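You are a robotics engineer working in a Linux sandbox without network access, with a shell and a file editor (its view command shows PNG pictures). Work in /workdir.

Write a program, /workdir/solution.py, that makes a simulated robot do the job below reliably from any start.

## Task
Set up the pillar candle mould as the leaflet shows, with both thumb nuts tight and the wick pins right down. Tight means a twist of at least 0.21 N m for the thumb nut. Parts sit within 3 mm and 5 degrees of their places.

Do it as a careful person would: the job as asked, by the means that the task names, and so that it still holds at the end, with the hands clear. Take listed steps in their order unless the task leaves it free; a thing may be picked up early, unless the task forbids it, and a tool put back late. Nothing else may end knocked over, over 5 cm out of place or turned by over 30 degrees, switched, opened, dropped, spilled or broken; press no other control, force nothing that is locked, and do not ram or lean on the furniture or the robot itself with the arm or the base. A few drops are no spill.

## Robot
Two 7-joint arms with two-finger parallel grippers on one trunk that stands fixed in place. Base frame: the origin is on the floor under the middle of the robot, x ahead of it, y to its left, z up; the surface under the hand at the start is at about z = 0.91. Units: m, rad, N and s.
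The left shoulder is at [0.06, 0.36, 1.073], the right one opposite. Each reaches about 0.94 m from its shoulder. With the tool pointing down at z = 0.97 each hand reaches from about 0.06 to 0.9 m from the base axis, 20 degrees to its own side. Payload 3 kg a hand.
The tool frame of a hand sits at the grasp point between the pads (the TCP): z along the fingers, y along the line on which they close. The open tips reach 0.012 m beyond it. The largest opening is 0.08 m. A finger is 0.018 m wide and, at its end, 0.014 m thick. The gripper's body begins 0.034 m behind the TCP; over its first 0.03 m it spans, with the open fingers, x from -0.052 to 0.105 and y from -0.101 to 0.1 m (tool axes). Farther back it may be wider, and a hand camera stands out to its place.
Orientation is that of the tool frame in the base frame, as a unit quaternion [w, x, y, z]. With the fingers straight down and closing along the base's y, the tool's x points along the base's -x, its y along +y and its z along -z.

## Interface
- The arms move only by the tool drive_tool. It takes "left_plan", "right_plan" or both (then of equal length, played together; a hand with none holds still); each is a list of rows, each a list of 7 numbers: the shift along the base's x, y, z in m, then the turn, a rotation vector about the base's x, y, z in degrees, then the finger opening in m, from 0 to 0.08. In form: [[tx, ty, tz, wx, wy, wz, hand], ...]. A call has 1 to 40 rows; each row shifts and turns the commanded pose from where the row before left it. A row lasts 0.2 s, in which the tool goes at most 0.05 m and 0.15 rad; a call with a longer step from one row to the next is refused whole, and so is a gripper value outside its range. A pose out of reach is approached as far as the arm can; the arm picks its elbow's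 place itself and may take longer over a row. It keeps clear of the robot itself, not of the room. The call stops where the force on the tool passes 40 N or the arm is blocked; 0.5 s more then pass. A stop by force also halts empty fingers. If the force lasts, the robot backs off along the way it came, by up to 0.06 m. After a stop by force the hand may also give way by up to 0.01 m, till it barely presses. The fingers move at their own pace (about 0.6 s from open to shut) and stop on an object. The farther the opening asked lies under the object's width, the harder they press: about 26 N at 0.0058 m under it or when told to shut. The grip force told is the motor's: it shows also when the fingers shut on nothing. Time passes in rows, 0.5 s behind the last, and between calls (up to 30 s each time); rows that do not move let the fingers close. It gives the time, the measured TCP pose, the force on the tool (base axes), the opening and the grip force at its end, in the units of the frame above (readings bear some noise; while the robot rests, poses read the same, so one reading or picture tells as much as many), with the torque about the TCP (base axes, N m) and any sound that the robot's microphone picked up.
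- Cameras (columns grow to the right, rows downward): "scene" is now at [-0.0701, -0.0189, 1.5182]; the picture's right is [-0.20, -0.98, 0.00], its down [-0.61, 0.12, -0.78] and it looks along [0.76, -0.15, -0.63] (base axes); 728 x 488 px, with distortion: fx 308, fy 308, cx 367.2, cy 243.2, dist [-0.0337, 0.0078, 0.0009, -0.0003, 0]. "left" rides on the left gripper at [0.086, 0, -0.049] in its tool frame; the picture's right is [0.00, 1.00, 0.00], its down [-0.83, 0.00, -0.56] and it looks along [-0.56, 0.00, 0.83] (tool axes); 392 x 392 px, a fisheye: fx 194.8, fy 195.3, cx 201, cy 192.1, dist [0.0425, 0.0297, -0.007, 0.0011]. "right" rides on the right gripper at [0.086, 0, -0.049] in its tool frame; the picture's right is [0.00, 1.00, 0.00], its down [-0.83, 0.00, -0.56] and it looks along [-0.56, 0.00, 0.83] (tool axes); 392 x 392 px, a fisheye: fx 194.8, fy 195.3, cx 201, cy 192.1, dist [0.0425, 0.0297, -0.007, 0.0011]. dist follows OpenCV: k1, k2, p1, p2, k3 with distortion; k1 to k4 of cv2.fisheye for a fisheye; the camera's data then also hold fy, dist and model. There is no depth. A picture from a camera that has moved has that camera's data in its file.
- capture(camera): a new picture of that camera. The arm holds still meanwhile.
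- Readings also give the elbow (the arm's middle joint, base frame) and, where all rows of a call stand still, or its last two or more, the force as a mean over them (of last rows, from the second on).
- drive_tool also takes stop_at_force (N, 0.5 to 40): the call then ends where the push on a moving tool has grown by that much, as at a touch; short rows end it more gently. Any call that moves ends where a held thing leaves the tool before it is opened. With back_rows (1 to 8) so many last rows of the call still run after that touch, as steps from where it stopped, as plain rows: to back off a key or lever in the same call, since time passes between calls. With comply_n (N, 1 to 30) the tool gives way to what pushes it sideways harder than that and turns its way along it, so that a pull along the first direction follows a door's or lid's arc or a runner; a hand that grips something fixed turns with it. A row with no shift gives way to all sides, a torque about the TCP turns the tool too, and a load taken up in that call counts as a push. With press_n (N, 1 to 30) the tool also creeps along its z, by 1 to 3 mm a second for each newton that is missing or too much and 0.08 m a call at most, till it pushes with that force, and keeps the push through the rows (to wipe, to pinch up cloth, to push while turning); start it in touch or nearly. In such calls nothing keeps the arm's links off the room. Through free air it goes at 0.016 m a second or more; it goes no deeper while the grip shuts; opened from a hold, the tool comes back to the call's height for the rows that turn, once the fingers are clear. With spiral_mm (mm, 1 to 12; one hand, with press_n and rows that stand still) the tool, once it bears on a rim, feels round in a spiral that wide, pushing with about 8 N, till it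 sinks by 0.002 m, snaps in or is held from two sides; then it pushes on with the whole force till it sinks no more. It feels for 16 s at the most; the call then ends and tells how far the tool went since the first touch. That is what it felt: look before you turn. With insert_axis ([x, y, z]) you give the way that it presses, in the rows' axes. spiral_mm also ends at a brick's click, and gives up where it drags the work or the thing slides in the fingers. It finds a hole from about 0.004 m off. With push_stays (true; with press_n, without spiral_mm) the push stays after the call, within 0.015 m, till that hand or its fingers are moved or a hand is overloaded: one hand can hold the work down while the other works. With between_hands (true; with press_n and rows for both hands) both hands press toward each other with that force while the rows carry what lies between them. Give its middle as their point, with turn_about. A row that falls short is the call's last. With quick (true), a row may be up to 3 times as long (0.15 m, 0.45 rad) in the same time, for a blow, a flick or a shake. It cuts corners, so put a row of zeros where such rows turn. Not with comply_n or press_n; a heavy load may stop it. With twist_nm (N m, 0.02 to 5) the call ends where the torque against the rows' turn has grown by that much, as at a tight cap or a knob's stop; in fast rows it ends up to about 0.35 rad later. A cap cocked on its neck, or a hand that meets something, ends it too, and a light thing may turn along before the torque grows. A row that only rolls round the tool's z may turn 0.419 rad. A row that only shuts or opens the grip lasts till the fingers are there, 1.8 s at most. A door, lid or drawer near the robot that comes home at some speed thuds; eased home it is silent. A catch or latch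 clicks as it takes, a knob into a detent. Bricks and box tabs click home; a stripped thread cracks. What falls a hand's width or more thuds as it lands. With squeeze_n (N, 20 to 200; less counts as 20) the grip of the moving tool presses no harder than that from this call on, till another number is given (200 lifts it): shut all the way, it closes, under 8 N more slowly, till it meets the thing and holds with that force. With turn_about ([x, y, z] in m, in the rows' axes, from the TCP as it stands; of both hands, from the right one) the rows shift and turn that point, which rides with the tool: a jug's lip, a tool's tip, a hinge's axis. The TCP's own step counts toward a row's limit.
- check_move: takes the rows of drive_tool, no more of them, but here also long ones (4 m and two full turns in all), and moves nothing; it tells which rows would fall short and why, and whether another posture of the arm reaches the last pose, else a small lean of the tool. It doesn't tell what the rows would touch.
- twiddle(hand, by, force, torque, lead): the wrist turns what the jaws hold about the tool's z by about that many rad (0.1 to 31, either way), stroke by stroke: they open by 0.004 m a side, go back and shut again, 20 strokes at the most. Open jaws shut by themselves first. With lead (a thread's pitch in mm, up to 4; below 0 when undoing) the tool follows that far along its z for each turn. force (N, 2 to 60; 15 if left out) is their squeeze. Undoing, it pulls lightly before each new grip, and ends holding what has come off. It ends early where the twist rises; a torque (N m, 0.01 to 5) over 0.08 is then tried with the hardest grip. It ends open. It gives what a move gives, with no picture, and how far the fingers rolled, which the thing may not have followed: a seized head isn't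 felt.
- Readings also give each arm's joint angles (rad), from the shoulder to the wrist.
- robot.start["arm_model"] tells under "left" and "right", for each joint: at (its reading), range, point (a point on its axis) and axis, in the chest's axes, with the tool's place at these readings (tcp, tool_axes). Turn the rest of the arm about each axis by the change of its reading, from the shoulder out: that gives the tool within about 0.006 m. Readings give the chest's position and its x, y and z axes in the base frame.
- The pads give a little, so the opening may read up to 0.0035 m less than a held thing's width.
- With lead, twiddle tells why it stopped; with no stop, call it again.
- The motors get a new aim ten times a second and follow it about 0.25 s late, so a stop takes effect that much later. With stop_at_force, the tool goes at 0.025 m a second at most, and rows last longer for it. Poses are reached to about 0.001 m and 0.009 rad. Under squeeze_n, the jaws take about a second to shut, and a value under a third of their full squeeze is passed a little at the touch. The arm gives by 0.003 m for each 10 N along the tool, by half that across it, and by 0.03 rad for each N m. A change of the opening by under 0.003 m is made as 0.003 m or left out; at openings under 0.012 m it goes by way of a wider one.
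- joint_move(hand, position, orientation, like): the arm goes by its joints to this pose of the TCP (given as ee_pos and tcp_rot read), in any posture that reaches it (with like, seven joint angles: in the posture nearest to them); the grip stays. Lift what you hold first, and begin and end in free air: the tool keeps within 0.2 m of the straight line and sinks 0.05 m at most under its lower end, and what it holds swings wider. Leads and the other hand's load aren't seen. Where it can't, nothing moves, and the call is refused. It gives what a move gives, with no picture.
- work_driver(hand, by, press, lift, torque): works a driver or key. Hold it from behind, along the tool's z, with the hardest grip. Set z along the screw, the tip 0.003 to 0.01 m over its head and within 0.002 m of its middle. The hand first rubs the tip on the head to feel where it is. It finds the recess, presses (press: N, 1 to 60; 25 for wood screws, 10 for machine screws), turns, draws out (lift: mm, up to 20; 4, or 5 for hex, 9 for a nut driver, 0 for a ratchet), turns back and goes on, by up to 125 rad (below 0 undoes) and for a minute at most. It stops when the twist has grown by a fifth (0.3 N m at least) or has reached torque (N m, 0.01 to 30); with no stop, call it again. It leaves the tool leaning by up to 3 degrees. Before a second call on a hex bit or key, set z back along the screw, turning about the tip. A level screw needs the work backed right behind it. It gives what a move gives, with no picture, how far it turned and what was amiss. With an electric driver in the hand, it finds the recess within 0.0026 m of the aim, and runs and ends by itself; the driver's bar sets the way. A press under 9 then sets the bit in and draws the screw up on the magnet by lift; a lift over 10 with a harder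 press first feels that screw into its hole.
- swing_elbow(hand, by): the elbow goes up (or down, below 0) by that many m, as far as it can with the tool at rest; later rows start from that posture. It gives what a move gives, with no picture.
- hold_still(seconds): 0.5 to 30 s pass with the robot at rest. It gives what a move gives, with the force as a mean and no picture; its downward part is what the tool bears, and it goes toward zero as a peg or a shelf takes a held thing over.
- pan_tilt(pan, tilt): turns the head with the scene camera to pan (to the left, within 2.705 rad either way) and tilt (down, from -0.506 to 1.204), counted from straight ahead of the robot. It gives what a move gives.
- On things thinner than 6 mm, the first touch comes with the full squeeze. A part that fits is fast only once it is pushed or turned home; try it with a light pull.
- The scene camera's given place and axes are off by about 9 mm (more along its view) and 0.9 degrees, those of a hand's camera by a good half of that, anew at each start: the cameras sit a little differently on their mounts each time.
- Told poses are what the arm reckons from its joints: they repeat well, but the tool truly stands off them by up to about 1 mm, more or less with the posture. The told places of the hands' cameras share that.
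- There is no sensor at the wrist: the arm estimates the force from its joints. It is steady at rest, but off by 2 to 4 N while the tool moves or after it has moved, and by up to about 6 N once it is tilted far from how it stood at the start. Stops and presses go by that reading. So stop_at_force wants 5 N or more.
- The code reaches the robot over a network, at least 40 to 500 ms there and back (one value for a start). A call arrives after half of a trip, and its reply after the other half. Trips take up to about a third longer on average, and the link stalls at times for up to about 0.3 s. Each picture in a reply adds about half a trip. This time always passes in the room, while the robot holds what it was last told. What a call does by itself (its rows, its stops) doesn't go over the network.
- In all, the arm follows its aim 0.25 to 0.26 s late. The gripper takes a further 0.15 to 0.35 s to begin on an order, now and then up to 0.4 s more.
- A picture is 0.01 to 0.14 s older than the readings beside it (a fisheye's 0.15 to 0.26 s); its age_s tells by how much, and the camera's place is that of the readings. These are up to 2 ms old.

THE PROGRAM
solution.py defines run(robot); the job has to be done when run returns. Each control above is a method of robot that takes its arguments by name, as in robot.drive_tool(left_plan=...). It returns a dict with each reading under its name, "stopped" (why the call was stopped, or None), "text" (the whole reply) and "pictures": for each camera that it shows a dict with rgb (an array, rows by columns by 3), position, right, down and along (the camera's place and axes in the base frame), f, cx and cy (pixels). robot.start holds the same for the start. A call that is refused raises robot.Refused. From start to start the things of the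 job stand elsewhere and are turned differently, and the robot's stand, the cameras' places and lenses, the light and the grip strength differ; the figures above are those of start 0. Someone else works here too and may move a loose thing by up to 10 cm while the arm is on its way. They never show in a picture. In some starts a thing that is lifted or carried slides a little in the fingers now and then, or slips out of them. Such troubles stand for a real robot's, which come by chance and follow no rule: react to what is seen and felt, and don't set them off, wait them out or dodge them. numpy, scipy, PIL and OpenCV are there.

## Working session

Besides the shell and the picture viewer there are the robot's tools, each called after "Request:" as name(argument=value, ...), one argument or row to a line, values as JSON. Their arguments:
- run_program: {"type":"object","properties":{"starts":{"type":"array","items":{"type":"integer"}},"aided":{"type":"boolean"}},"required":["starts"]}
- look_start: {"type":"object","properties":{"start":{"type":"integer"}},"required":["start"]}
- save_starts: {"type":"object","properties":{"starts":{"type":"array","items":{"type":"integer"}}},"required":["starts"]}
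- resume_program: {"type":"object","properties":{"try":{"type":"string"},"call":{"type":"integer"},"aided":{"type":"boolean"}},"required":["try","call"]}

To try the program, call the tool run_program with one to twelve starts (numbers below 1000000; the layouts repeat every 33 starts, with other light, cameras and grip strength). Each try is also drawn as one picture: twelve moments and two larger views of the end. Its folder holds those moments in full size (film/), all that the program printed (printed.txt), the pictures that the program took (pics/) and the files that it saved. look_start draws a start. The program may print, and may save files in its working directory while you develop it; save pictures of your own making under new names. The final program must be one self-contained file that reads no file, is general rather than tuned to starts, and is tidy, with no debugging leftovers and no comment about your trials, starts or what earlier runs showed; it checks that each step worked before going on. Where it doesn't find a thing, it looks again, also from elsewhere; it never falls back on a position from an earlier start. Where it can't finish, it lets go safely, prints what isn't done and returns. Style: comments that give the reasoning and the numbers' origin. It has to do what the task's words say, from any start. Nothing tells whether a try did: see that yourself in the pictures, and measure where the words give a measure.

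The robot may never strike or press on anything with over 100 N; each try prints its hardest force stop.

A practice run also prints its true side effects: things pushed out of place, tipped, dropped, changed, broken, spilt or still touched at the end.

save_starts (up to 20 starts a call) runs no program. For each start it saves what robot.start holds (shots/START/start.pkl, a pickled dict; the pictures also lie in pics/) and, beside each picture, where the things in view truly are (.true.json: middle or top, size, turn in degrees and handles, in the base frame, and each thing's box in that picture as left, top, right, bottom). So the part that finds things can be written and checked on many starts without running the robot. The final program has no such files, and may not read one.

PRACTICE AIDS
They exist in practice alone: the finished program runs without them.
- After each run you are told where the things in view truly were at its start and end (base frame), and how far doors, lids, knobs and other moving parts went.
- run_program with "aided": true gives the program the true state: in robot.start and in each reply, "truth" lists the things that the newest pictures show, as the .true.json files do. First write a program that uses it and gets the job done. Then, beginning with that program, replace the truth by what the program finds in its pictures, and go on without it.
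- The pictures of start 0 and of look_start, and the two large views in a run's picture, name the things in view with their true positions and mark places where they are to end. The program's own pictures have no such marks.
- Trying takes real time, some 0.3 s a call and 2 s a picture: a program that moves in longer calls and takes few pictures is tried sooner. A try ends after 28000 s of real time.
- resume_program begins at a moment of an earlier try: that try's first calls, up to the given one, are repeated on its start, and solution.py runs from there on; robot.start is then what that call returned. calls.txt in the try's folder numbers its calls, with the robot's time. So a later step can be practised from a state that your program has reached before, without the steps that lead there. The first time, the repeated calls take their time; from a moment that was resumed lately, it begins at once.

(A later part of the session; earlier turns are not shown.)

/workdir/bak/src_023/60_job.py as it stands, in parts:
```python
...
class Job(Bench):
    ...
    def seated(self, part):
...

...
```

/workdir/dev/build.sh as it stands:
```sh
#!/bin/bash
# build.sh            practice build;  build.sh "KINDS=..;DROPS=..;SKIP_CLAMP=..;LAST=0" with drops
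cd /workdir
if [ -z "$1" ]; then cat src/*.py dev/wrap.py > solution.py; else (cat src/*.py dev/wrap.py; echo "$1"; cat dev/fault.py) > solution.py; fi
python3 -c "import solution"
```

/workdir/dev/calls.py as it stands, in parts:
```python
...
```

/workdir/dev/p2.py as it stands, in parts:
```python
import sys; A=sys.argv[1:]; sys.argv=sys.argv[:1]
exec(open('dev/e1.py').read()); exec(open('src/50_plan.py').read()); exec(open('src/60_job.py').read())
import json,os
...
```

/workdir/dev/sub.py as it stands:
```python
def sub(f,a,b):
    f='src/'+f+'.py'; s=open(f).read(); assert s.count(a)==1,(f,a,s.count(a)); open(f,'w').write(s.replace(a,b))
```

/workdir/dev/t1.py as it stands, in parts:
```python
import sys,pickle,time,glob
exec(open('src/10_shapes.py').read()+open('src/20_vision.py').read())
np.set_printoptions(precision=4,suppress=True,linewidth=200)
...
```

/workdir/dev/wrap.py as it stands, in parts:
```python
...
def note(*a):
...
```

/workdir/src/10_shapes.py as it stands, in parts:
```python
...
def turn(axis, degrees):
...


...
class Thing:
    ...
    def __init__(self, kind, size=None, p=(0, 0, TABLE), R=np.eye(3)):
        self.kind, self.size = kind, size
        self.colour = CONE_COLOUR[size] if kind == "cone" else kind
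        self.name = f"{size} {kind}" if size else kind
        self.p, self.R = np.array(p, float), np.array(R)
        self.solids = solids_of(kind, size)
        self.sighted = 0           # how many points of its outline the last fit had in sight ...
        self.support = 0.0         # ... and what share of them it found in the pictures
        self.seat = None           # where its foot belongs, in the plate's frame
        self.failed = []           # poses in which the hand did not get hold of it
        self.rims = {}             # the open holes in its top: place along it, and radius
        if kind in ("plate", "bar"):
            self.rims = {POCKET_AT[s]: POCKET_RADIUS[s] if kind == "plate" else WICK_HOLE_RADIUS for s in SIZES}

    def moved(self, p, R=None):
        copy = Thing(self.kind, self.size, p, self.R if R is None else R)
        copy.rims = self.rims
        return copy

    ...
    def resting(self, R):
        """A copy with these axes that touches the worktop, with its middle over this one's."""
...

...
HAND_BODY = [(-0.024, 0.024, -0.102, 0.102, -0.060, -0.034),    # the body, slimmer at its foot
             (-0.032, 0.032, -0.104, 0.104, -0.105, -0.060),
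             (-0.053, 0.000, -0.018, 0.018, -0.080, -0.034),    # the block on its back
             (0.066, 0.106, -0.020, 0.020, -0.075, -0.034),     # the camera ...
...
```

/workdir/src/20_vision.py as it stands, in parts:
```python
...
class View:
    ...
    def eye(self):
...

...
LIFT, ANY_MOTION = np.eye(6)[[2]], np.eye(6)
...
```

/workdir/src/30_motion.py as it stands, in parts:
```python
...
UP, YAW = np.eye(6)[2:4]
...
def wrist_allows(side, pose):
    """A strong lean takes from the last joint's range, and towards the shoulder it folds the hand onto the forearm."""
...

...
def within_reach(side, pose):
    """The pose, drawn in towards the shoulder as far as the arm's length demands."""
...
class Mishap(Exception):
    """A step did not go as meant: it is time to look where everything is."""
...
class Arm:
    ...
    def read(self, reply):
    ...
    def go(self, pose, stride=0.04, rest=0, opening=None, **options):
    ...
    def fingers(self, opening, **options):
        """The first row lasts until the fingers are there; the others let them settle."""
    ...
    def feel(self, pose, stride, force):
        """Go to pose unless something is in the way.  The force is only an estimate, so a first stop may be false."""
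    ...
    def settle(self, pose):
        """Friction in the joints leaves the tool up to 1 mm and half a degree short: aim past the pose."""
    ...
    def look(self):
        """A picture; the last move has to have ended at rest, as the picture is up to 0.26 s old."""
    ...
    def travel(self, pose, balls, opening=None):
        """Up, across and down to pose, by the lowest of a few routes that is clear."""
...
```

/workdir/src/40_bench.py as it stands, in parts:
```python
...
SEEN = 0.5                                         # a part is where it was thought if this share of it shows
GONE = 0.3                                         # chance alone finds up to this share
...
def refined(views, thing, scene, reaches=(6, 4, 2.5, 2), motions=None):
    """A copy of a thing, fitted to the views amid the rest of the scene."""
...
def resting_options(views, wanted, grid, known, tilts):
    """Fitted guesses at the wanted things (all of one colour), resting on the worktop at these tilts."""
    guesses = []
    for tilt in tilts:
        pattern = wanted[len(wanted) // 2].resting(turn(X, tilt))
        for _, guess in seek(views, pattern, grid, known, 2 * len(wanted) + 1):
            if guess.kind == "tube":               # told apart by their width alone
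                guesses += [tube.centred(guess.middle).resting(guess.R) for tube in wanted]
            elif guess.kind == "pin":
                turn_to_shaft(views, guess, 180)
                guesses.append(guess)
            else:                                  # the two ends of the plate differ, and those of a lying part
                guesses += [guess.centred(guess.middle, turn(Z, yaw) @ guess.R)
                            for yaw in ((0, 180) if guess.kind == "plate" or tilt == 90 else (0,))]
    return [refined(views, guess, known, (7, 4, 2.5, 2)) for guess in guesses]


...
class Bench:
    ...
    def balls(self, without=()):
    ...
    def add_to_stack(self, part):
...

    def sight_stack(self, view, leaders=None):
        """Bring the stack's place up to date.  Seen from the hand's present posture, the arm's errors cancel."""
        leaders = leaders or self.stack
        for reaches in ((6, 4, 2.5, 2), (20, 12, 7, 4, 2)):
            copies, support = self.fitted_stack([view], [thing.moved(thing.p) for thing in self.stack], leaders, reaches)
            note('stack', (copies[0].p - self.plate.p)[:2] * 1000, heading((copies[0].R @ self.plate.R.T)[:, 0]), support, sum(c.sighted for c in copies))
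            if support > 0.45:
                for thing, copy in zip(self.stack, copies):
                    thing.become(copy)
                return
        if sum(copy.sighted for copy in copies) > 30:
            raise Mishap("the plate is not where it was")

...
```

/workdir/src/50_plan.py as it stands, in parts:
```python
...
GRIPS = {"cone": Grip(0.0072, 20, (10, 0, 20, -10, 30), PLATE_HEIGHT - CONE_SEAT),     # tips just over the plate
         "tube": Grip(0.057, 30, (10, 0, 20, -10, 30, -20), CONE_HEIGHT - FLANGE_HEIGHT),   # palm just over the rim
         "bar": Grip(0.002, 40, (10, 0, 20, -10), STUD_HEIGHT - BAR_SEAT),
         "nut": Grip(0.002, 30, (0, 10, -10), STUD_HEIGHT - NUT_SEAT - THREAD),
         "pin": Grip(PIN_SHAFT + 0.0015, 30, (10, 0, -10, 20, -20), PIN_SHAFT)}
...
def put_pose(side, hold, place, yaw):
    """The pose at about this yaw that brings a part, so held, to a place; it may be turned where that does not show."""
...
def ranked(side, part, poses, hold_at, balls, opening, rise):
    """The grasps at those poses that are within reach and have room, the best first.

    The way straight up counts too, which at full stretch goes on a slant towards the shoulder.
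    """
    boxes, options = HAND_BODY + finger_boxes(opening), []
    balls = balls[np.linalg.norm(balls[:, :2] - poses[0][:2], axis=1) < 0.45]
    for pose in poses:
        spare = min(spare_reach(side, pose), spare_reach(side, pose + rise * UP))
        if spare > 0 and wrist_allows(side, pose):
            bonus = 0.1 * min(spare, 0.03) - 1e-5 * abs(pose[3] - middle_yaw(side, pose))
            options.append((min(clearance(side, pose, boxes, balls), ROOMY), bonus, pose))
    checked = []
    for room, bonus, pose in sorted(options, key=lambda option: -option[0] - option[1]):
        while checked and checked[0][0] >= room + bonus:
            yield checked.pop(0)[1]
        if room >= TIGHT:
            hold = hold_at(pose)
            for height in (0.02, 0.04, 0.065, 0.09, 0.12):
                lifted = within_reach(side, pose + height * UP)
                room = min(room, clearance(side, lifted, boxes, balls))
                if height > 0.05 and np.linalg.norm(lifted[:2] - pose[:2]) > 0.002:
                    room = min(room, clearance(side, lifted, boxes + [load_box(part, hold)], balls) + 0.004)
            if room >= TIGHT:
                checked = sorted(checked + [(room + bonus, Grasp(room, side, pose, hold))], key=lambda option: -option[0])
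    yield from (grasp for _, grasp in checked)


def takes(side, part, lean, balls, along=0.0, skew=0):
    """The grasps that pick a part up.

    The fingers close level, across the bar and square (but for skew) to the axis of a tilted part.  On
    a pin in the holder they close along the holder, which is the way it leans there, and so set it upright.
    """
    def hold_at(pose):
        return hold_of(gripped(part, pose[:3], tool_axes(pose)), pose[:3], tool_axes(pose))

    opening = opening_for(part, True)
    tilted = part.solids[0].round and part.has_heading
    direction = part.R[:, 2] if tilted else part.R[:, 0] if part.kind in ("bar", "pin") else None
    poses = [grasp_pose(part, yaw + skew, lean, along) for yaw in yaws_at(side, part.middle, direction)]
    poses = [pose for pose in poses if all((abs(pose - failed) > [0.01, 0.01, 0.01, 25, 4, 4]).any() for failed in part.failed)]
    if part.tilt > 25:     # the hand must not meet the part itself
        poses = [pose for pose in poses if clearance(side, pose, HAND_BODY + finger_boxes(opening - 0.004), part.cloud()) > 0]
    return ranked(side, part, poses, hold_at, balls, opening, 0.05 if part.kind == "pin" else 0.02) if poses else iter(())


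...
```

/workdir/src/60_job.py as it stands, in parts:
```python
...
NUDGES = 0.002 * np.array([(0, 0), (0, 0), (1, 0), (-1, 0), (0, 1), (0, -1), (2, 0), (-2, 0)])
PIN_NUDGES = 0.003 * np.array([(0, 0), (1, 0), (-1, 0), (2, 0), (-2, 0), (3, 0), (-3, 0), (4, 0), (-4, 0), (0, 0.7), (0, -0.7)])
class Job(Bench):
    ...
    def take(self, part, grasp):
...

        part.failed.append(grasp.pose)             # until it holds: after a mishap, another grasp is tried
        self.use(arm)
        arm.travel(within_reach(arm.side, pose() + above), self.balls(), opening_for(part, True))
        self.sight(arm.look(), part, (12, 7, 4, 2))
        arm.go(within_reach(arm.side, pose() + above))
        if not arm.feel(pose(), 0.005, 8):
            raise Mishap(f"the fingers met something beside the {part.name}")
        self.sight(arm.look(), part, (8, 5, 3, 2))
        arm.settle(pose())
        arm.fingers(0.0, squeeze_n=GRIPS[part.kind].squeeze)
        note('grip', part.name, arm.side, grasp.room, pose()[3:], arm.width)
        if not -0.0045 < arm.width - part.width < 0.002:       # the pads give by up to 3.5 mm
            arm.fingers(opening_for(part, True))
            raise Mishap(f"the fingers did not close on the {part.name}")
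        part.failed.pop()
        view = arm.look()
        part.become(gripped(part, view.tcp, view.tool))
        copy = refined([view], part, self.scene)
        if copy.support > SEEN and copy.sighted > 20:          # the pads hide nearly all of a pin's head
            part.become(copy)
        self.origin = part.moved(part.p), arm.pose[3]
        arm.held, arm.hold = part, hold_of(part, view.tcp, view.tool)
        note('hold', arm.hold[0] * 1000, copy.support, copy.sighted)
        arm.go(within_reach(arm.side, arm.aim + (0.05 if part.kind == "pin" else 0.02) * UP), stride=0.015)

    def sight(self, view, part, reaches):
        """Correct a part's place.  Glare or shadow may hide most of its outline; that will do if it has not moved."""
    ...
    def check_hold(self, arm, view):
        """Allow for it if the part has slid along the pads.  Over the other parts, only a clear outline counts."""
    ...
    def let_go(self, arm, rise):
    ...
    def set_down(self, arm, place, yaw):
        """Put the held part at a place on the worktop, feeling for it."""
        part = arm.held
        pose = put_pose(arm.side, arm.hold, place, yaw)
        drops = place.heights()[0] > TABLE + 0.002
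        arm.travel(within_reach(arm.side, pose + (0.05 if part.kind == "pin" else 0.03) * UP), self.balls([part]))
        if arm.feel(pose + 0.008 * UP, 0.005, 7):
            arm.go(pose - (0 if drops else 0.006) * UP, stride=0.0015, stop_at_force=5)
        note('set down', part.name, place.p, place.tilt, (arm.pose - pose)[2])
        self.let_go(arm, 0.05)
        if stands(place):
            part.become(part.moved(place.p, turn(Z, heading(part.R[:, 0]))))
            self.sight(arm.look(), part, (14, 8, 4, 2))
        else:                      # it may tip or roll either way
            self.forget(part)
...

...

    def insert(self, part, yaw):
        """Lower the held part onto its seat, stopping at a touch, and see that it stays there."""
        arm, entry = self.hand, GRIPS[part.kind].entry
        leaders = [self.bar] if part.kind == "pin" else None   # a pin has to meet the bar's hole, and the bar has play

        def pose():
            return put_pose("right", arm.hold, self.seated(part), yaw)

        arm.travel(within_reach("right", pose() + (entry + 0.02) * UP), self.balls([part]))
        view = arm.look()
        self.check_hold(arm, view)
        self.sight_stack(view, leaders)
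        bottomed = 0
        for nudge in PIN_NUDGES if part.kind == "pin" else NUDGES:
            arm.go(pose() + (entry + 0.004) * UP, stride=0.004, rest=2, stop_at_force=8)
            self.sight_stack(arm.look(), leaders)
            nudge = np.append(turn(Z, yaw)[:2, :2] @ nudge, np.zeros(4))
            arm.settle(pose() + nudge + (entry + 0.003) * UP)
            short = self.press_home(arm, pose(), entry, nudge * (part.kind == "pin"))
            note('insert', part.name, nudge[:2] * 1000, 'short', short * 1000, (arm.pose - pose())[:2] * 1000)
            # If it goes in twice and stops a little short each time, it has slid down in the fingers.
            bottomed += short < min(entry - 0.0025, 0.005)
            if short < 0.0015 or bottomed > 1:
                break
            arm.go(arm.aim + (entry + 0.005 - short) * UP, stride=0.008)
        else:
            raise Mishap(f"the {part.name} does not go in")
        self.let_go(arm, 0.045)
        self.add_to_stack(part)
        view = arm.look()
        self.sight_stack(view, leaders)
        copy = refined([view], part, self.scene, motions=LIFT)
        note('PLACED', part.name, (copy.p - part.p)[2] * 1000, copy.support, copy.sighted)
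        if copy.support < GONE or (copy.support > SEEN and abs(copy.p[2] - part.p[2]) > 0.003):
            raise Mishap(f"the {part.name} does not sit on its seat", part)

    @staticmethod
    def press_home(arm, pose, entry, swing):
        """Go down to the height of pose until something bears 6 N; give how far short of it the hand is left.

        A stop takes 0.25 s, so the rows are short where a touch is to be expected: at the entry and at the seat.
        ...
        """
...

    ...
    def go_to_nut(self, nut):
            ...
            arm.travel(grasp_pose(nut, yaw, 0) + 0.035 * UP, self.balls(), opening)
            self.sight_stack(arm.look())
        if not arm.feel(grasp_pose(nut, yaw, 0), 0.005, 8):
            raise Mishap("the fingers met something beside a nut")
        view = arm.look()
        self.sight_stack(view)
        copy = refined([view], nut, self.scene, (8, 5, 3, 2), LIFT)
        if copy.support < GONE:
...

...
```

View /workdir/view/m.png

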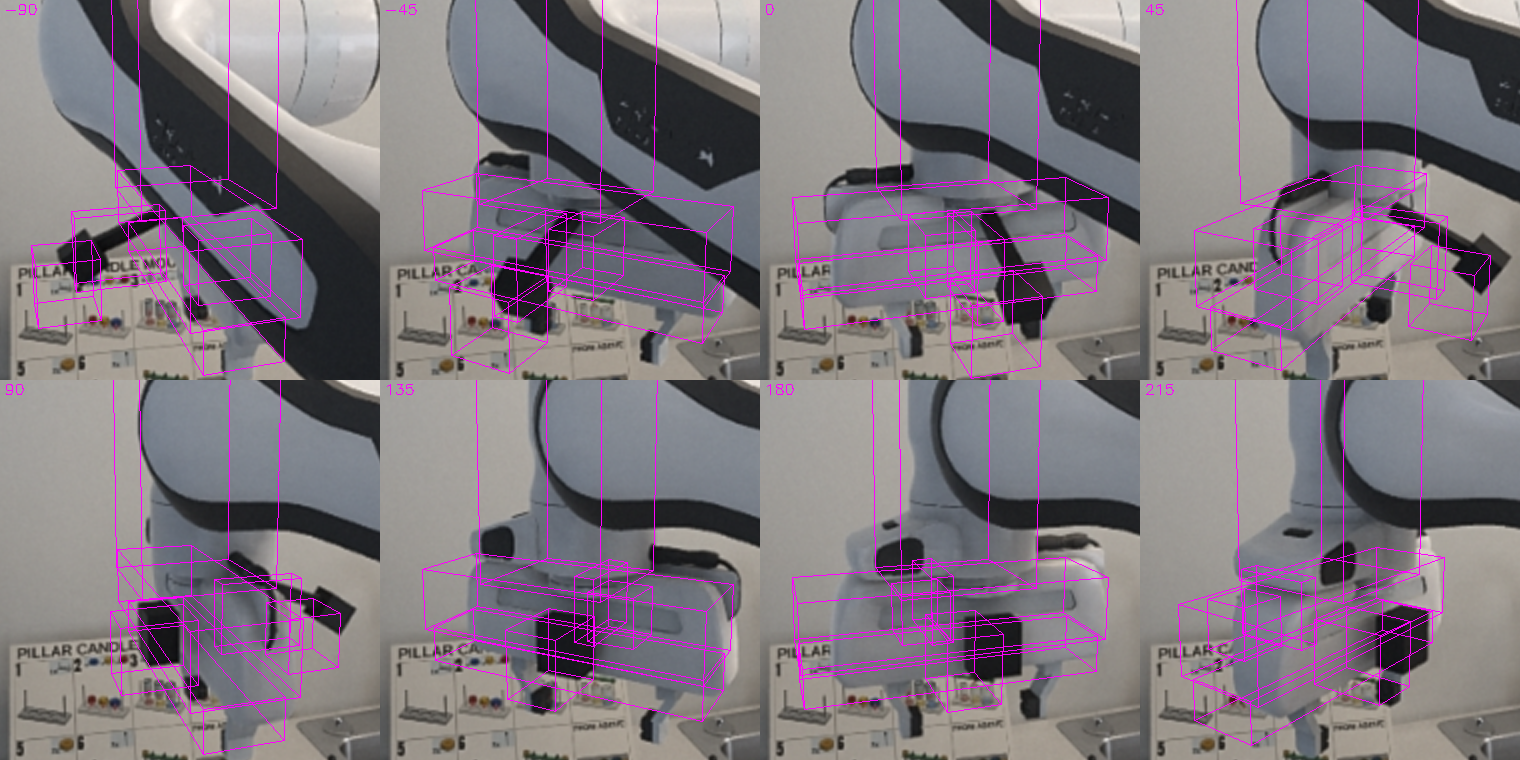

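```bash
cd /workdir; sed -n '/#286 insert/,$p' runs/027_start103/notes.txt | cut -c1-150; python3 dev/calls.py 027_start103 290 332 "medium" | grep cap | cut -c1-200;  sed -n '/#445 FERRY/,/#466/p' runs/027_start102/notes.txt | cut -c1-150; python3 dev/calls.py 027_start102 460 467 "wide"| cut -c1-200
```

```text
 572.6 #286 insert narrow tube [0.,0.] short -0.2017 [0.4062,-0.5224]
 576.2 #289 stack [0.5668,-0.4348] -0.5338 0.7519 223
 576.2 #289 PLACED narrow tube -0.01402 0.8667 120
 582.6 #292 sight medium tube [0.2334,0.3468] 0.8125 128
 586.4 #295 sight medium tube [0.1801,-0.1569] 0.5972 144
 593.6 #300 grip medium tube right 0.01 [93.1887,10.,0.] 0.0486
 593.6 #301 hold [-12.7745,0.1969,69.2331] 0.7525 101
 601.5 #305 held medium tube [0.2793,0.0262,-0.] 0.7624 101 0.0486
 601.5 #305 stack [-1.402,-1.0667] 2.088 0.7778 270
 603.9 #307 stack [-1.0355,-0.3354] 0.5423 0.7926 281
 611.2 #312 stop stopped in row 6 (right hand): the force on the tool changed 
 611.2 #312 insert medium tube [0.,0.] short 9.399 [0.099,0.083]
 613.3 #315 stack [-0.08,-0.3721] 0.1859 0.7862 276
 620.9 #320 stop stopped in row 7 (right hand): the force on the tool changed 
 620.9 #320 insert medium tube [0.,0.] short 9.599 [0.079,-0.4449]
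 623.1 #323 stack [0.5553,0.5118] -0.3397 0.8161 273
 632.3 #329 insert medium tube [0.6166,1.9026] short -0.1007 [1.3237,2.1433]
 635.8 #332 stack [1.6195,1.6517] -1.695 0.7649 387
 635.8 #332 PLACED medium tube 0.3563 0.7188 128
 635.8 #332 GIVE UP practice over
292 cap [([0.535, 0.168, 0.95], -44.0, 0)]
295 cap [([0.535, 0.168, 0.95], -44.0, 0)]
301 cap [([0.536, 0.168, 0.95], -44.0, 0)]
305 cap [([0.703, -0.192, 1.007], -66.0, 0)]
307 cap [([0.702, -0.192, 0.991], -66.0, 0)]
315 cap [([0.699, -0.192, 0.991], -66.0, 0)]
323 cap [([0.699, -0.191, 0.99], -66.0, 0)]
 898.6 #445 FERRY wide tube left [0.7709,-0.055,0.9379,-97.7812,-30.,0.] 0.004349 to [0.624,-0.304,0.91] 7.237e-15 -194.7
 911.5 #449 sight wide tube [-1.1975,0.7522] 0.7192 146
 916.5 #452 sight wide tube [-9.5864,8.0721] 0.7073 41
 924.7 #457 grip wide tube left 0.004349 [-106.3131,-30.,0.] 0.0547
 924.7 #458 hold [-55.6747,12.5918,32.3641] 0.7143 28
 939.6 #463 stop stopped in row 4 (left hand): the force on the tool changed  
 939.6 #463 set down wide tube [0.624,-0.304,0.91] 7.237e-15 0.007983
 943.7 #466 sight wide tube [2.8265,7.2117] 1 60
460 929.0 l 9 [-0.04   0.023  0.197] 0.0 0.0 [] [0.7266, -0.0248, 1.1548] 0.0547 22.8 [-2.0, 0.4, 1.5]
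461 935.8 l 30 [-0.103 -0.28  -0.151] -102.0 0.0 [] [0.6236, -0.3042, 1.0041] 0.0547 23.7 [-1.8, 0.6, 2.8]
462 938.0 l 7 [ 0.     0.    -0.022] 0.0 0.0 ['stop7'] [0.6238, -0.304, 0.9836] 0.0547 23.1 [-1.4, 1.1, 5.6]
463 939.6 l 10 [ 0.     0.    -0.014] 0.0 0.0 ['stop5'] [0.6237, -0.304, 0.9836] 0.0547 22.9 [-1.0, 0.8, 3.3] stopped in row 4 (left hand): the force on the tool changed by as much as was asked; the c
464 941.5 l 3 [0. 0. 0.] 0.0 0.067 [] [0.6237, -0.304, 0.9836] 0.0669 0.3 [-1.1, 1.1, 2.6]
465 943.7 l 7 [0.   0.   0.05] 0.0 0.067 [] [0.6235, -0.304, 1.0332] 0.0669 0.0 [-0.8, 0.9, 0.4]
466 cap [([0.626, -0.297, 0.95], -26.0, 0)]
```

```bash
cd /workdir; export OMP_NUM_THREADS=1; python3 - <<'E'
exec(open('dev/sub.py').read())
sub('10_shapes','''             (-0.032, 0.032, -0.104, 0.104, -0.105, -0.060),
''','''             (-0.032, 0.032, -0.104, 0.104, -0.125, -0.060),    # with the plug on top
             (-0.040, 0.040, -0.092, 0.000, -0.155, -0.105),    # the grip on the wrist
''')
sub('10_shapes','''        self.failed = []           # poses in which the hand did not get hold of it
''','''        self.failed = []           # poses in which the hand did not get hold of it, or did not get it to its seat
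''')
sub('10_shapes','''        copy.rims = self.rims
''','''        copy.rims, copy.failed = self.rims, self.failed
''')
sub('50_plan','''    poses = [pose for pose in poses if all((abs(pose - failed) > [0.01, 0.01, 0.01, 25, 4, 4]).any() for failed in part.failed)]
''','')
sub('50_plan','''        if spare > 0 and wrist_allows(side, pose):
''','''        new = all((abs(pose - failed) > [0.01, 0.01, 0.01, 25, 4, 4]).any() for failed in part.failed)
        if new and spare > 0 and wrist_allows(side, pose):
''')
sub('40_bench','''    guesses = []
    for tilt in tilts:
''','''    guesses = [thing.resting(np.eye(3)) for thing in wanted if 0 in tilts]     # it may have dropped straight down
    for tilt in tilts:
''')
sub('60_job','''        self.sight(arm.look(), part, (8, 5, 3, 2))
''','''        if part.tilt < 25:         # from here, a lying part is seen end on
            self.sight(arm.look(), part, (8, 5, 3, 2))
''')
sub('60_job','''        copy = refined([view], part, self.scene)
        if copy.support > SEEN and copy.sighted > 20:''','''        along_pads = np.append(np.cross(view.tool[:, 1], Z), [0, 0, 0])[None]
        copy = refined([view], part, self.scene, motions=along_pads if part.tilt > 25 else None)
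        if copy.support > SEEN and copy.sighted > 20:''')
sub('60_job','''        if arm.feel(pose + 0.008 * UP, 0.005, 7):
            arm.go(pose - (0 if drops else 0.006) * UP, stride=0.0015, stop_at_force=5)
''','''        if arm.feel(pose + 0.008 * UP, 0.005, 7) and arm.feel(pose + 0.001 * UP, 0.0015, 5) and not drops:
            arm.go(pose - 0.006 * UP, stride=0.0015, stop_at_force=5)
''')
sub('60_job','''            arm.go(pose() + (entry + 0.004) * UP, stride=0.004, rest=2, stop_at_force=8)
''','''            if not arm.feel(pose() + (entry + 0.004) * UP, 0.004, 8):
                break
''')
s=open('src/60_job.py').read()
a=s.index('    def insert('); b=s.index('    @staticmethod\n    def press_home')
s=s[:a]+'''    def insert(self, part, yaw):
        """Lower the held part onto its seat, and see that it stays there."""
        arm = self.hand
        arm.travel(within_reach("right", self.seat_pose(yaw) + (GRIPS[part.kind].entry + 0.02) * UP), self.balls([part]))
        view = arm.look()
        self.check_hold(arm, view)
        self.sight_stack(view, part)
        if not self.feel_way_in(part, yaw):
            part.failed.append(self.seat_pose(yaw))
            raise Mishap(f"the {part.name} does not go in")
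        self.let_go(arm, 0.045)
        self.add_to_stack(part)
        view = arm.look()
        self.sight_stack(view, part)
        copy = refined([view], part, self.scene, motions=LIFT)
        note('PLACED', part.name, (copy.p - part.p)[2] * 1000, copy.support, copy.sighted)
        if copy.support < GONE or (copy.support > SEEN and abs(copy.p[2] - part.p[2]) > 0.003):
            raise Mishap(f"the {part.name} does not sit on its seat", part)

    def seat_pose(self, yaw):
        return put_pose("right", self.hand.hold, self.seated(self.hand.held), yaw)

    def feel_way_in(self, part, yaw):
        """Try where the seat is seen to be, then round about it, stopping at each touch.  True once the part is down."""
        arm, entry, bottomed = self.hand, GRIPS[part.kind].entry, 0
        for nudge in PIN_NUDGES if part.kind == "pin" else NUDGES:
            if not arm.feel(self.seat_pose(yaw) + (entry + 0.004) * UP, 0.004, 8):
                return False
            self.sight_stack(arm.look(), part)
            pose, nudge = self.seat_pose(yaw), np.append(turn(Z, yaw)[:2, :2] @ nudge, np.zeros(4))
            arm.settle(pose + nudge + (entry + 0.003) * UP)
            short = self.press_home(arm, pose, entry, nudge * (part.kind == "pin"))
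            note('insert', part.name, nudge[:2] * 1000, 'short', short * 1000, (arm.pose - pose)[:2] * 1000)
            # If it goes in twice and stops a little short each time, it has slid down in the fingers.
            bottomed += short < min(entry - 0.0025, 0.005)
            if short < 0.0015 or bottomed > 1:
                return True
            arm.go(arm.aim + (entry + 0.005 - short) * UP, stride=0.008)
        return False

'''+s[b:]
open('src/60_job.py','w').write(s)
sub('40_bench','''    def sight_stack(self, view, leaders=None):
        """Bring the stack's place up to date.  Seen from the hand's present posture, the arm's errors cancel."""
        leaders = leaders or self.stack
''','''    def sight_stack(self, view, part):
        """Bring the stack's place up to date for work on a part.  Seen from the hand's present posture, the arm's errors cancel."""
        leaders = [self.bar] if part.kind == "pin" else self.stack             # a pin has to meet the bar, and that has play
''')
sub('60_job','''            self.sight_stack(arm.look())
''','''            self.sight_stack(arm.look(), nut)
''')
sub('60_job','''        self.sight_stack(view)
''','''        self.sight_stack(view, nut)
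''')
E
python3 dev/p2.py $(seq 0 2 32) > /tmp/a.txt & python3 dev/p2.py $(seq 1 2 32) > /tmp/b.txt; wait; sort -n /tmp/a.txt /tmp/b.txt | sed 's/\[\([a-z]*\) \([a-z]\)[a-z]* /[\1\2 /g; s/ \[[-0-9. ]*\]->\[[-0-9. ]*\]//g' | cut -c1-200
```

```text
0  cone20:6/10 [mediumt l10 10]  3s
1  cone20:10/10 [mediumt l10 10] nut-10:10/10  4s
2  [mediumc l10 10] pin10:4/10  4s
3  cone20:7/10 [bar r10 9] [narrowt l35 9] pin10:4/10  3s
4  [narrowt l20 10] nut-10:10/10  4s
5  cone-10:7/5 [mediumc l10 10] cone20:10/8 tube20:10/7 [nut r20 1] pin10:4/10 pin10:4/10  11s
6  cone20:10/10 cone20:8/9  3s
7  [widet l10 10] [mediumc l50 3] [bar r10 10]  16s
8  [bar r10 10] [mediumt l45 10] pin10:4/10 pin10:4/10  4s
9    2s
10  pin10:4/10  3s
11  cone-10:3/5 pin10:4/10  3s
12    3s
13  [mediumc l10 10] [bar r10 10] pin10:4/10  5s
14  [widet l30 10] pin10:4/10  4s
15  [bar r10 10] [mediumt l20 10] pin10:4/10  4s
16  [narrowc l20 10] [bar r10 10] pin10:4/10  4s
17  cone30:5/7 [bar r10 10]  3s
18  cone-10:8/5 [bar r10 6] [narrowt l20 10] tube20:10/7  4s
19  [mediumc l10 7] [bar r10 8] [widet l10 10]  5s
20  [mediumt l10 10] [widet l10 10] [mediumc l45 8] cone-10:10/6 pin10:4/10  7s
21  cone20:8/8 [bar r10 10] tube20:10/10 tube30:10/2 pin10:4/10  4s
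22  [bar r10 10] [narrowt l10 10]  4s
23  [mediumt l10 10] [mediumc l-20 10] pin10:4/10  5s
24  [mediumt l10 10]  4s
25  cone-10:10/10 [mediumt l10 10] pin10:4/10  4s
26  cone30:7/8 GIVEUP neither hand can get at the narrow tube 3s
27  [bar r10 9] tube30:10/10 tube30:10/2 pin10:4/10  3s
28  [narrowc l10 10] [narrowt l20 10] pin10:4/10  4s
29  tube30:10/10 pin10:4/10  3s
30  [bar r10 10]  3s
31  [mediumc l30 10] pin10:4/10  4s
32  [mediumt l10 10] [widet r10 10] [mediumc l-20 10] pin10:4/10  6s
```

```bash
cd /workdir; dev/build.sh "KINDS=('bar','nut','pin'); DROPS=4; SKIP_CLAMP=True; LAST=0"
```

```text
(no output)
```

Request:
run_program(
  starts=[105,108,109,111],
  aided=true,
)

```text
start 105: the program ran to its end; ended at 608 s after 348 calls; force stops 0; side effects: mould nut on the floor; picture: runs/029_start105/film.png
truly, at the start (base frame, m): mould plate middle [0.653, -0.189, 0.978], turned -87.0 degrees; red silicone cone middle [0.772, -0.209, 0.922], turned 86.0 degrees; narrow mould tube middle [0.642, 0.07, 0.95], turned 154.0 degrees; yellow silicone cone middle [0.784, 0.097, 0.922], turned 133.0 degrees; medium mould tube middle [0.523, 0.125, 0.95], turned 148.0 degrees; blue silicone cone middle [0.561, 0.039, 0.922], turned -87.0 degrees; wide mould tube middle [0.613, 0.154, 0.95], turned -130.0 degrees; clamp bar middle [0.52, -0.163, 0.916], turned -97.0 degrees; wick pin middle [0.706, -0.374, 0.977], turned -7.0 degrees; wick pin middle [0.7, -0.423, 0.977], turned -7.0 degrees; wick pin middle [0.694, -0.465, 0.977], turned -7.0 degrees; thumb nut middle [0.519, -0.377, 0.917], turned -11.0 degrees; thumb nut middle [0.701, -0.54, 0.917], turned -42.0 degrees; pin holder middle [0.7, -0.421, 0.932], turned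 -97.0 degrees
truly, at the end (base frame, m): mould plate middle [0.652, -0.189, 0.978], turned -86.0 degrees; red silicone cone middle [0.649, -0.124, 0.934], turned -173.0 degrees; narrow mould tube middle [0.649, -0.124, 0.976], turned 24.0 degrees; yellow silicone cone middle [0.653, -0.189, 0.934], turned 5.0 degrees; medium mould tube middle [0.653, -0.189, 0.976], turned 130.0 degrees; blue silicone cone middle [0.657, -0.253, 0.934], turned 85.0 degrees; wide mould tube middle [0.657, -0.253, 0.976], turned 154.0 degrees; clamp bar middle [0.653, -0.189, 1.022], turned -86.0 degrees; wick pin middle [0.706, -0.374, 0.977], turned -7.0 degrees; wick pin middle [0.7, -0.423, 0.977], turned -7.0 degrees; wick pin middle [0.694, -0.465, 0.977], turned -7.0 degrees; thumb nut middle [0.646, -0.083, 1.043], turned 17.0 degrees
truly, parts that move: sink unit cupboard door turns from 0 (shut) to 94 (open) degrees: 0 at the start, 0 to 0 on the way, 0 at the end
Trying again: the narrow cone is not where it was.
Trying again: the nut slipped out of the fingers.
Stopping: I cannot find the nut.
Not done: nut, pin, pin, pin, tightening the nuts

start 108: the program ran to its end; ended at 1953 s after 1145 calls; force stops 0; side effects: none; picture: runs/029_start108/film.png
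truly, at the start (base frame, m): mould plate middle [0.695, -0.197, 0.978], turned -87.0 degrees; red silicone cone middle [0.679, 0.021, 0.922], turned -116.0 degrees; narrow mould tube middle [0.503, -0.041, 0.95], turned 16.0 degrees; yellow silicone cone middle [0.779, -0.007, 0.922], turned -159.0 degrees; medium mould tube middle [0.532, 0.144, 0.95], turned -10.0 degrees; blue silicone cone middle [0.583, 0.017, 0.922], turned -162.0 degrees; wide mould tube middle [0.652, 0.17, 0.95], turned 108.0 degrees; clamp bar middle [0.537, -0.238, 0.916], turned -103.0 degrees; wick pin middle [0.767, -0.381, 0.977], turned -34.0 degrees; wick pin middle [0.739, -0.422, 0.977], turned -34.0 degrees; wick pin middle [0.716, -0.458, 0.977], turned -34.0 degrees; thumb nut middle [0.618, -0.413, 0.917], turned -159.0 degrees; thumb nut middle [0.628, -0.521, 0.917], turned 129.0 degrees; pin holder middle [0.74, -0.421, 0.932], turned -124.0 degrees
truly, at the end (base frame, m): mould plate middle [0.694, -0.197, 0.978], turned -87.0 degrees; red silicone cone middle [0.691, -0.133, 0.934], turned 113.0 degrees; narrow mould tube middle [0.691, -0.133, 0.976], turned -112.0 degrees; yellow silicone cone middle [0.694, -0.197, 0.934], turned 44.0 degrees; medium mould tube middle [0.695, -0.197, 0.976], turned -38.0 degrees; blue silicone cone middle [0.698, -0.262, 0.934], turned 179.0 degrees; wide mould tube middle [0.697, -0.261, 0.976], turned -52.0 degrees; clamp bar middle [0.694, -0.197, 1.022], turned -87.0 degrees; wick pin middle [0.695, -0.197, 0.987], turned -88.0 degrees; wick pin middle [0.69, -0.133, 0.987], turned 98.0 degrees; wick pin middle [0.698, -0.26, 0.987], turned 94.0 degrees; thumb nut middle [0.687, -0.091, 1.043], turned -128.0 degrees;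 thumb nut middle [0.7, -0.303, 1.043], turned 153.0 degrees
truly, parts that move: sink unit cupboard door turns from 0 (shut) to 94 (open) degrees: 0 at the start, 0 to 0 on the way, 0 at the end
Trying again: the nut slipped out of the fingers.
Trying again: the nut slipped out of the fingers.
Trying again: the pin slipped out of the fingers.
Trying again: the pin does not go in.
Trying again: the pin does not go in.
Trying again: the pin does not go in.
Trying again: the pin does not go in.
Trying again: the pin slipped out of the fingers.
The mould is set up.

start 109: the program ran to its end; ended at 716 s after 375 calls; force stops 0; side effects: none; picture: runs/029_start109/film.png
truly, at the start (base frame, m): mould plate middle [0.678, -0.175, 0.978], turned -90.0 degrees; red silicone cone middle [0.655, 0.013, 0.922], turned -30.0 degrees; narrow mould tube middle [0.587, 0.109, 0.95], turned 39.0 degrees; yellow silicone cone middle [0.797, -0.203, 0.922], turned 62.0 degrees; medium mould tube middle [0.704, 0.148, 0.95], turned -163.0 degrees; blue silicone cone middle [0.572, 0.026, 0.922], turned 108.0 degrees; wide mould tube middle [0.749, 0.06, 0.95], turned -51.0 degrees; clamp bar middle [0.525, -0.197, 0.916], turned -81.0 degrees; wick pin middle [0.763, -0.386, 0.977], turned 11.0 degrees; wick pin middle [0.772, -0.435, 0.977], turned 11.0 degrees; wick pin middle [0.78, -0.477, 0.977], turned 11.0 degrees; thumb nut middle [0.635, -0.36, 0.917], turned -159.0 degrees; thumb nut middle [0.563, -0.493, 0.917], turned 153.0 degrees; pin holder middle [0.772, -0.433, 0.932], turned -79.0 degrees
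truly, at the end (base frame, m): mould plate middle [0.677, -0.175, 0.978], turned -90.0 degrees; red silicone cone middle [0.677, -0.111, 0.934], turned 119.0 degrees; narrow mould tube middle [0.677, -0.111, 0.976], turned -96.0 degrees; yellow silicone cone middle [0.678, -0.176, 0.934], turned -1.0 degrees; medium mould tube middle [0.678, -0.176, 0.976], turned 31.0 degrees; blue silicone cone middle [0.678, -0.24, 0.934], turned -45.0 degrees; wide mould tube middle [0.678, -0.239, 0.976], turned 160.0 degrees; clamp bar middle [0.678, -0.175, 1.022], turned -90.0 degrees; wick pin middle [0.763, -0.388, 0.977], turned 11.0 degrees; wick pin middle [0.587, -0.09, 0.915], turned -53.0 degrees; wick pin middle [0.78, -0.478, 0.977], turned 11.0 degrees; thumb nut middle [0.678, -0.281, 1.043], turned -150.0 degrees; thumb nut middle [0.677, -0.069, 1.043], turned -167.0 degrees
truly, parts that move: sink unit cupboard door turns from 0 (shut) to 94 (open) degrees: 0 at the start, 0 to 0 on the way, 0 at the end
Trying again: the nut slipped out of the fingers.
Trying again: the nut slipped out of the fingers.
Trying again: the pin slipped out of the fingers.
Stopping: neither hand can get at the pin.
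Not done: pin, pin, pin

start 111: the program ran to its end; ended at 1054 s after 587 calls; force stops 0; side effects: none; picture: runs/029_start111/film.png
truly, at the start (base frame, m): mould plate middle [0.749, -0.144, 0.978], turned 90.0 degrees; red silicone cone middle [0.646, -0.075, 0.922], turned 172.0 degrees; narrow mould tube middle [0.774, 0.032, 0.95], turned 76.0 degrees; yellow silicone cone middle [0.642, -0.164, 0.922], turned -48.0 degrees; medium mould tube middle [0.498, 0.027, 0.95], turned 28.0 degrees; blue silicone cone middle [0.601, 0.038, 0.922], turned -115.0 degrees; wide mould tube middle [0.669, 0.138, 0.95], turned 31.0 degrees; clamp bar middle [0.556, -0.182, 0.916], turned -86.0 degrees; wick pin middle [0.69, -0.383, 0.977], turned 20.0 degrees; wick pin middle [0.707, -0.429, 0.977], turned 20.0 degrees; wick pin middle [0.721, -0.469, 0.977], turned 20.0 degrees; thumb nut middle [0.627, -0.244, 0.917], turned -21.0 degrees; thumb nut middle [0.658, -0.54, 0.917], turned 157.0 degrees; pin holder middle [0.706, -0.428, 0.932], turned -70.0 degrees
truly, at the end (base frame, m): mould plate middle [0.749, -0.144, 0.978], turned 90.0 degrees; red silicone cone middle [0.749, -0.208, 0.934], turned 171.0 degrees; narrow mould tube middle [0.749, -0.207, 0.976], turned -81.0 degrees; yellow silicone cone middle [0.75, -0.144, 0.934], turned -38.0 degrees; medium mould tube middle [0.75, -0.145, 0.976], turned 4.0 degrees; blue silicone cone middle [0.749, -0.08, 0.934], turned 127.0 degrees; wide mould tube middle [0.749, -0.08, 0.976], turned 154.0 degrees; clamp bar middle [0.749, -0.143, 1.022], turned -90.0 degrees; wick pin middle [0.749, -0.207, 0.987], turned 91.0 degrees; wick pin middle [0.749, -0.143, 0.987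], turned -89.0 degrees; wick pin middle [0.815, -0.204, 0.915], turned -155.0 degrees; thumb nut middle [0.749, -0.25, 1.043], turned 21.0 degrees; thumb nut middle [0.749, -0.038, 1.043], turned 96.0 degrees
truly, parts that move: sink unit cupboard door turns from 0 (shut) to 94 (open) degrees: 0 at the start, 0 to 0 on the way, 0 at the end
Trying again: the nut slipped out of the fingers.
Trying again: the nut slipped out of the fingers.
Trying again: the pin slipped out of the fingers.
Trying again: the pin slipped out of the fingers.
Stopping: neither hand can get at the pin.
Not done: pin
```

```bash
cd /workdir; cat > dev/rec.sh <<'E'
for r in "$@"; do echo == $r; sed -n '/DROP/,$p' runs/$r/notes.txt | grep -v " stack \[\|sight\|hold\|held\| stop \|PLACED\|grip\|seat?\|find stack\|short 10[01]" | cut -c1-125 | awk '{$1=""; print}'; done
E
bash dev/rec.sh 029_start105 029_start108 029_start109 029_start111
```

```text
== 029_start105
 #313 DROP nut 9 18 [0.6631,-0.313,1.0812]
 #313 MISHAP the nut slipped out of the fingers
 #321 identify nut 0.00/52t0 0.00/2t90 0.00/2t90 0.00/0t0
 #321 identify nut 0.91/53t11 0.89/56t10 0.89/55t11 0.89/54t11
 #335 identify nut 0.15/20t90 0.00/94t0 0.08/24t180 0.05/22t0
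 #335 identify nut 0.03/269t4
 #347 identify nut 0.00/124t0 0.02/51t180 0.02/50t0 0.00/0t0
 #347 identify nut 0.02/344t6
 #347 GIVE UP I cannot find the nut
== 029_start108
 #220 DROP nut 1 13 [0.6584,-0.2337,1.0778]
 #220 MISHAP the nut slipped out of the fingers
 #228 identify nut 0.89/18t90 0.88/17t90 0.58/102t0 0.57/101t180
 #228 identify nut 0.00/113t0
 #242 identify nut 0.74/199t0* 0.72/196t180 0.37/233t90 0.36/229t90
 #253 identify nut 0.98/162t0* 0.98/162t0 0.72/159t180 0.38/183t90
 #253 closer nut 0.9815 162 [0.6348,-0.3344,0.9195] 0
 #277 insert nut [0.,0.] short -0.0009664 [-0.5149,-0.3911]
 #294 DROP nut 2 7 [0.6275,-0.5194,1.0756]
 #294 MISHAP the nut slipped out of the fingers
 #302 identify nut 1.00/105t0* 1.00/105t0 1.00/105t180 0.49/125t90
 #314 identify nut 0.97/234t0* 0.97/234t0 0.42/229t180 0.27/251t90
 #314 closer nut 0.9786 234 [0.628,-0.5199,0.9195] 0
 #338 insert nut [0.,0.] short 0.2998 [-0.2437,0.7641]
 #365 insert pin [0.,0.] short -0.1995 [0.4548,0.0424]
 #383 DROP pin 5 13 [0.6939,-0.1978,1.1784]
 #383 MISHAP the pin slipped out of the fingers
 #391 identify pin 0.95/75t87* 0.40/7t87 0.21/29t0 0.00/48t0
 #403 identify pin 0.86/109t87* 0.34/110t87 0.14/117t87 0.00/0t0
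 #403 closer pin 0.8796 108 [0.8031,-0.2179,0.9172] 87.2
 #403 FERRY pin right [0.8031,-0.2179,0.9249,178.5,10.,0.] 0.003893 to [0.56,-0.0981,0.9124] 87.2 90
 #421 set down pin [0.56,-0.0981,0.9124] 87.2 -0.001897
 #432 identify pin 0.95/83t87* 0.00/19t0 0.00/0t87 0.00/0t87
 #444 identify pin 0.97/149t87* 0.22/126t87 0.14/107t87 0.00/0t0
 #444 closer pin 0.9597 149 [0.56,-0.2061,0.9172] 87.2
 #476 rubs 8.598
 #478 rubs 5.898
 #480 rubs 5.898
 #482 insert pin [1.1521,2.77] short 5.898 [-0.1917,1.3624]
 #493 rubs 5.998
 #495 rubs 5.898
 #497 rubs 5.998
 #499 insert pin [-1.1521,-2.77] short 5.998 [-0.8488,0.4164]
 #529 insert pin [-3.4562,-8.3099] short 102.1 [-3.4195,-8.036]
 #537 insert pin [4.6082,11.0799] short 102.1 [4.6299,10.6543]
 #556 rubs 6.098
 #558 rubs 6.098
 #560 rubs 6.098
 #562 insert pin [-1.939,0.8064] short 6.098 [-0.0528,1.05]
 #571 MISHAP the pin does not go in
 #576 set down pin [0.5611,-0.0966,0.9119] 87.2 0.0009001
 #588 identify pin 0.95/80t87* 0.00/19t0 0.00/0t87 0.00/0t87
 #600 identify pin 0.95/148t87* 0.18/124t87 0.13/105t87 0.00/0t0
 #600 closer pin 0.9592 147 [0.5583,-0.2056,0.9172] 87.2
 #630 insert pin [0.,0.] short 102 [-0.1379,-0.2687]
 #659 insert pin [2.9478,-5.2259] short 102 [2.8674,-5.0848]
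 #705 MISHAP the pin does not go in
 #711 set down pin [0.5652,-0.0963,0.9119] 87.2 -0.0003999
 #723 identify pin 0.95/83t87* 0.00/19t0 0.00/0t87 0.00/0t87
 #735 identify pin 0.96/144t87* 0.20/126t87 0.19/108t87 0.00/0t0
 #735 closer pin 0.9655 145 [0.557,-0.2044,0.9172] 87.2
 #845 MISHAP the pin does not go in
 #850 set down pin [0.5656,-0.0943,0.9119] 87.2 -9.992e-05
 #862 identify pin 0.95/82t87* 0.00/19t0 0.00/0t87 0.00/0t87
 #874 identify pin 0.96/144t87* 0.19/126t87 0.16/107t87 0.00/0t0
 #874 closer pin 0.9583 144 [0.5581,-0.205,0.9172] 87.2
 #906 rubs 4.394
 #908 rubs 4.394
 #910 rubs 4.294
 #912 insert pin [0.,0.] short 4.294 [-0.7636,0.4166]
 #970 rubs 41.49
 #972 rubs 39.29
 #974 rubs 17.99
 #976 insert pin [11.979,0.7103] short 17.69 [2.6244,-0.3484]
 #984 insert pin [-11.979,-0.7103] short 98.99 [-12.2874,-1.0067]
 #994 rubs 43.49
 #996 rubs 40.39
 #998 rubs 38.59
 #1000 insert pin [-0.1243,2.0963] short 17.89 [1.8944,-0.3926]
 #1010 rubs 40.99
 #1012 rubs 37.39
 #1014 rubs 34.99
 #1016 insert pin [0.1243,-2.0963] short 17.09 [1.7183,0.2095]
 #1017 MISHAP the pin does not go in
 #1022 set down pin [0.5674,-0.0954,0.9118] 87.2 0.0007001
 #1034 identify pin 0.96/82t87* 0.00/19t0 0.00/0t87 0.00/0t87
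 #1046 identify pin 0.94/145t87* 0.17/108t87 0.16/127t87 0.00/0t0
 #1046 closer pin 0.9448 145 [0.556,-0.2068,0.9172] 87.2
 #1078 rubs 2.459
 #1080 rubs 2.259
 #1082 rubs 2.259
 #1084 insert pin [0.,0.] short 2.259 [0.1701,0.5663]
 #1103 rubs 2.459
 #1105 rubs 2.359
 #1107 rubs 2.459
 #1109 insert pin [2.9663,-0.4487] short 2.259 [0.0182,0.499]
 #1128 DROP pin 15 22 [0.6986,-0.2618,1.1765]
 #1128 MISHAP the pin slipped out of the fingers
 #1136 identify pin 0.62/16t87 0.19/43t0 0.02/88t0 0.00/95t0
 #1136 identify pin 0.88/115t1*
 #1144 identify pin 0.25/16t0 0.15/39t0 0.00/95t0 0.02/61t87
 #1144 identify pin 0.81/150t0* 0.81/154t0 0.81/149t0 0.80/152t0
 #1144 closer pin 0.7785 149 [0.6979,-0.2606,1.037] 0
== 029_start109
 #230 DROP nut 2 7 [0.5641,-0.4917,1.0725]
 #230 MISHAP the nut slipped out of the fingers
 #239 identify nut 1.00/110t0* 1.00/110t0 1.00/108t180 0.48/122t90
 #251 identify nut 0.97/250t0* 0.97/250t0 0.35/243t180 0.30/275t90
 #251 closer nut 0.968 250 [0.5647,-0.4928,0.9195] 0
 #275 insert nut [0.,0.] short 0.3996 [-0.4022,1.4169]
 #292 DROP nut 1 7 [0.6356,-0.3585,1.0533]
 #292 MISHAP the nut slipped out of the fingers
 #301 identify nut 1.00/109t0* 1.00/109t0 1.00/108t180 0.52/126t90
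 #313 identify nut 0.97/219t0* 0.97/219t0 0.38/215t180 0.30/240t90
 #313 closer nut 0.9726 219 [0.6359,-0.3601,0.9195] 0
 #336 insert nut [0.,0.] short 0.2009 [0.1034,0.79]
 #354 DROP pin 13 19 [0.6778,-0.1095,1.1641]
 #354 MISHAP the pin slipped out of the fingers
 #362 identify pin 0.95/56t87* 0.37/46t87 0.29/45t87 0.13/2t0
 #373 identify pin 0.84/94t87* 0.42/84t87 0.00/39t87 0.00/0t0
 #373 closer pin 0.8247 97 [0.6236,-0.0559,0.9172] 87.2
 #373 GIVE UP neither hand can get at the pin
== 029_start111
 #226 DROP nut 2 8 [0.751,-0.2501,1.0784]
 #226 MISHAP the nut slipped out of the fingers
 #234 identify nut 1.00/59t180* 0.97/59t0 1.00/16t90 0.58/78t90
 #246 identify nut 1.00/220t180* 0.45/229t0 0.45/229t0 0.29/244t90
 #246 closer nut 0.9955 220 [0.5281,-0.2635,0.9155] 180
 #246 FERRY nut right [0.5281,-0.2635,0.9263,56.6468,45.,0.] 0.002914 to [0.5191,-0.256,0.9289] 110 -7.105e-15
 #263 set down nut [0.5191,-0.256,0.9289] 110 0.0006981
 #274 identify nut 0.93/121t90* 0.84/45t90 0.82/34t90 0.68/119t90
 #286 identify nut 0.77/229t90* 0.71/224t90 0.17/208t0 0.17/208t0
 #286 closer nut 0.7817 229 [0.5222,-0.2544,0.9247] 90
 #286 FERRY nut right [0.5222,-0.2544,0.9262,183.8048,-25.,0.] 0.002196 to [0.5312,-0.256,0.919] 20 180
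 #303 set down nut [0.5312,-0.256,0.919] 20 0.001922
 #314 identify nut 1.00/104t0* 1.00/104t0 0.99/104t180 0.83/46t90
 #326 identify nut 0.93/225t0* 0.93/225t0 0.29/217t180 0.29/249t90
 #326 closer nut 0.9333 225 [0.528,-0.257,0.9195] 0
 #350 insert nut [0.,0.] short 0.3034 [-0.0843,0.7495]
 #367 DROP nut 1 7 [0.6588,-0.5385,1.0536]
 #367 MISHAP the nut slipped out of the fingers
 #376 identify nut 0.93/120t90* 0.70/125t90 0.48/104t0 0.40/103t180
 #388 identify nut 0.74/225t90* 0.63/233t90 0.26/208t0 0.23/207t0
 #388 closer nut 0.7378 225 [0.6385,-0.5304,0.9247] 90
 #388 FERRY nut right [0.6385,-0.5304,0.9263,156.9617,45.,0.] 0.002914 to [0.6062,-0.4191,0.9171] 22.5 60
 #405 set down nut [0.6062,-0.4191,0.9171] 22.5 0.0005882
 #416 identify nut 1.00/106t0* 1.00/106t0 1.00/105t180 0.52/121t90
 #428 identify nut 0.98/187t0* 0.98/187t0 0.47/184t180 0.37/204t90
 #428 closer nut 0.984 187 [0.6083,-0.42,0.9195] 0
 #451 insert nut [0.,0.] short 9.2 [0.4905,1.0437]
 #457 insert nut [0.,0.] short 9.7 [-0.0799,0.3814]
 #466 insert nut [0.6792,1.8811] short 0.1 [0.2535,1.8822]
 #483 DROP pin 1 5 [0.69,-0.3793,1.1762]
 #483 MISHAP the pin slipped out of the fingers
 #491 identify pin 1.00/102t0* 1.00/98t0 0.99/103t0 0.54/26t87
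 #500 identify pin 1.00/140t0* 1.00/137t0 0.97/130t0 0.14/86t87
 #500 closer pin 1 140 [0.6905,-0.3874,1.026] 0
 #520 insert pin [0.,0.] short -0.3997 [0.0704,0.0258]
 #547 insert pin [0.,0.] short -0.09802 [0.0478,-0.3846]
 #565 DROP pin 15 20 [0.7483,-0.076,1.1663]
 #565 MISHAP the pin slipped out of the fingers
 #574 identify pin 0.80/45t87* 0.27/6t0 0.00/2t0 0.00/0t87
 #585 identify pin 0.64/58t87 0.30/67t87 0.17/41t87 0.00/0t0
 #585 identify pin 0.75/56t101* 0.71/56t120 0.68/56t119 0.68/56t118
 #585 closer pin 0.6491 57 [0.7998,-0.1555,0.9187] 101.4
 #585 GIVE UP neither hand can get at the pin
```

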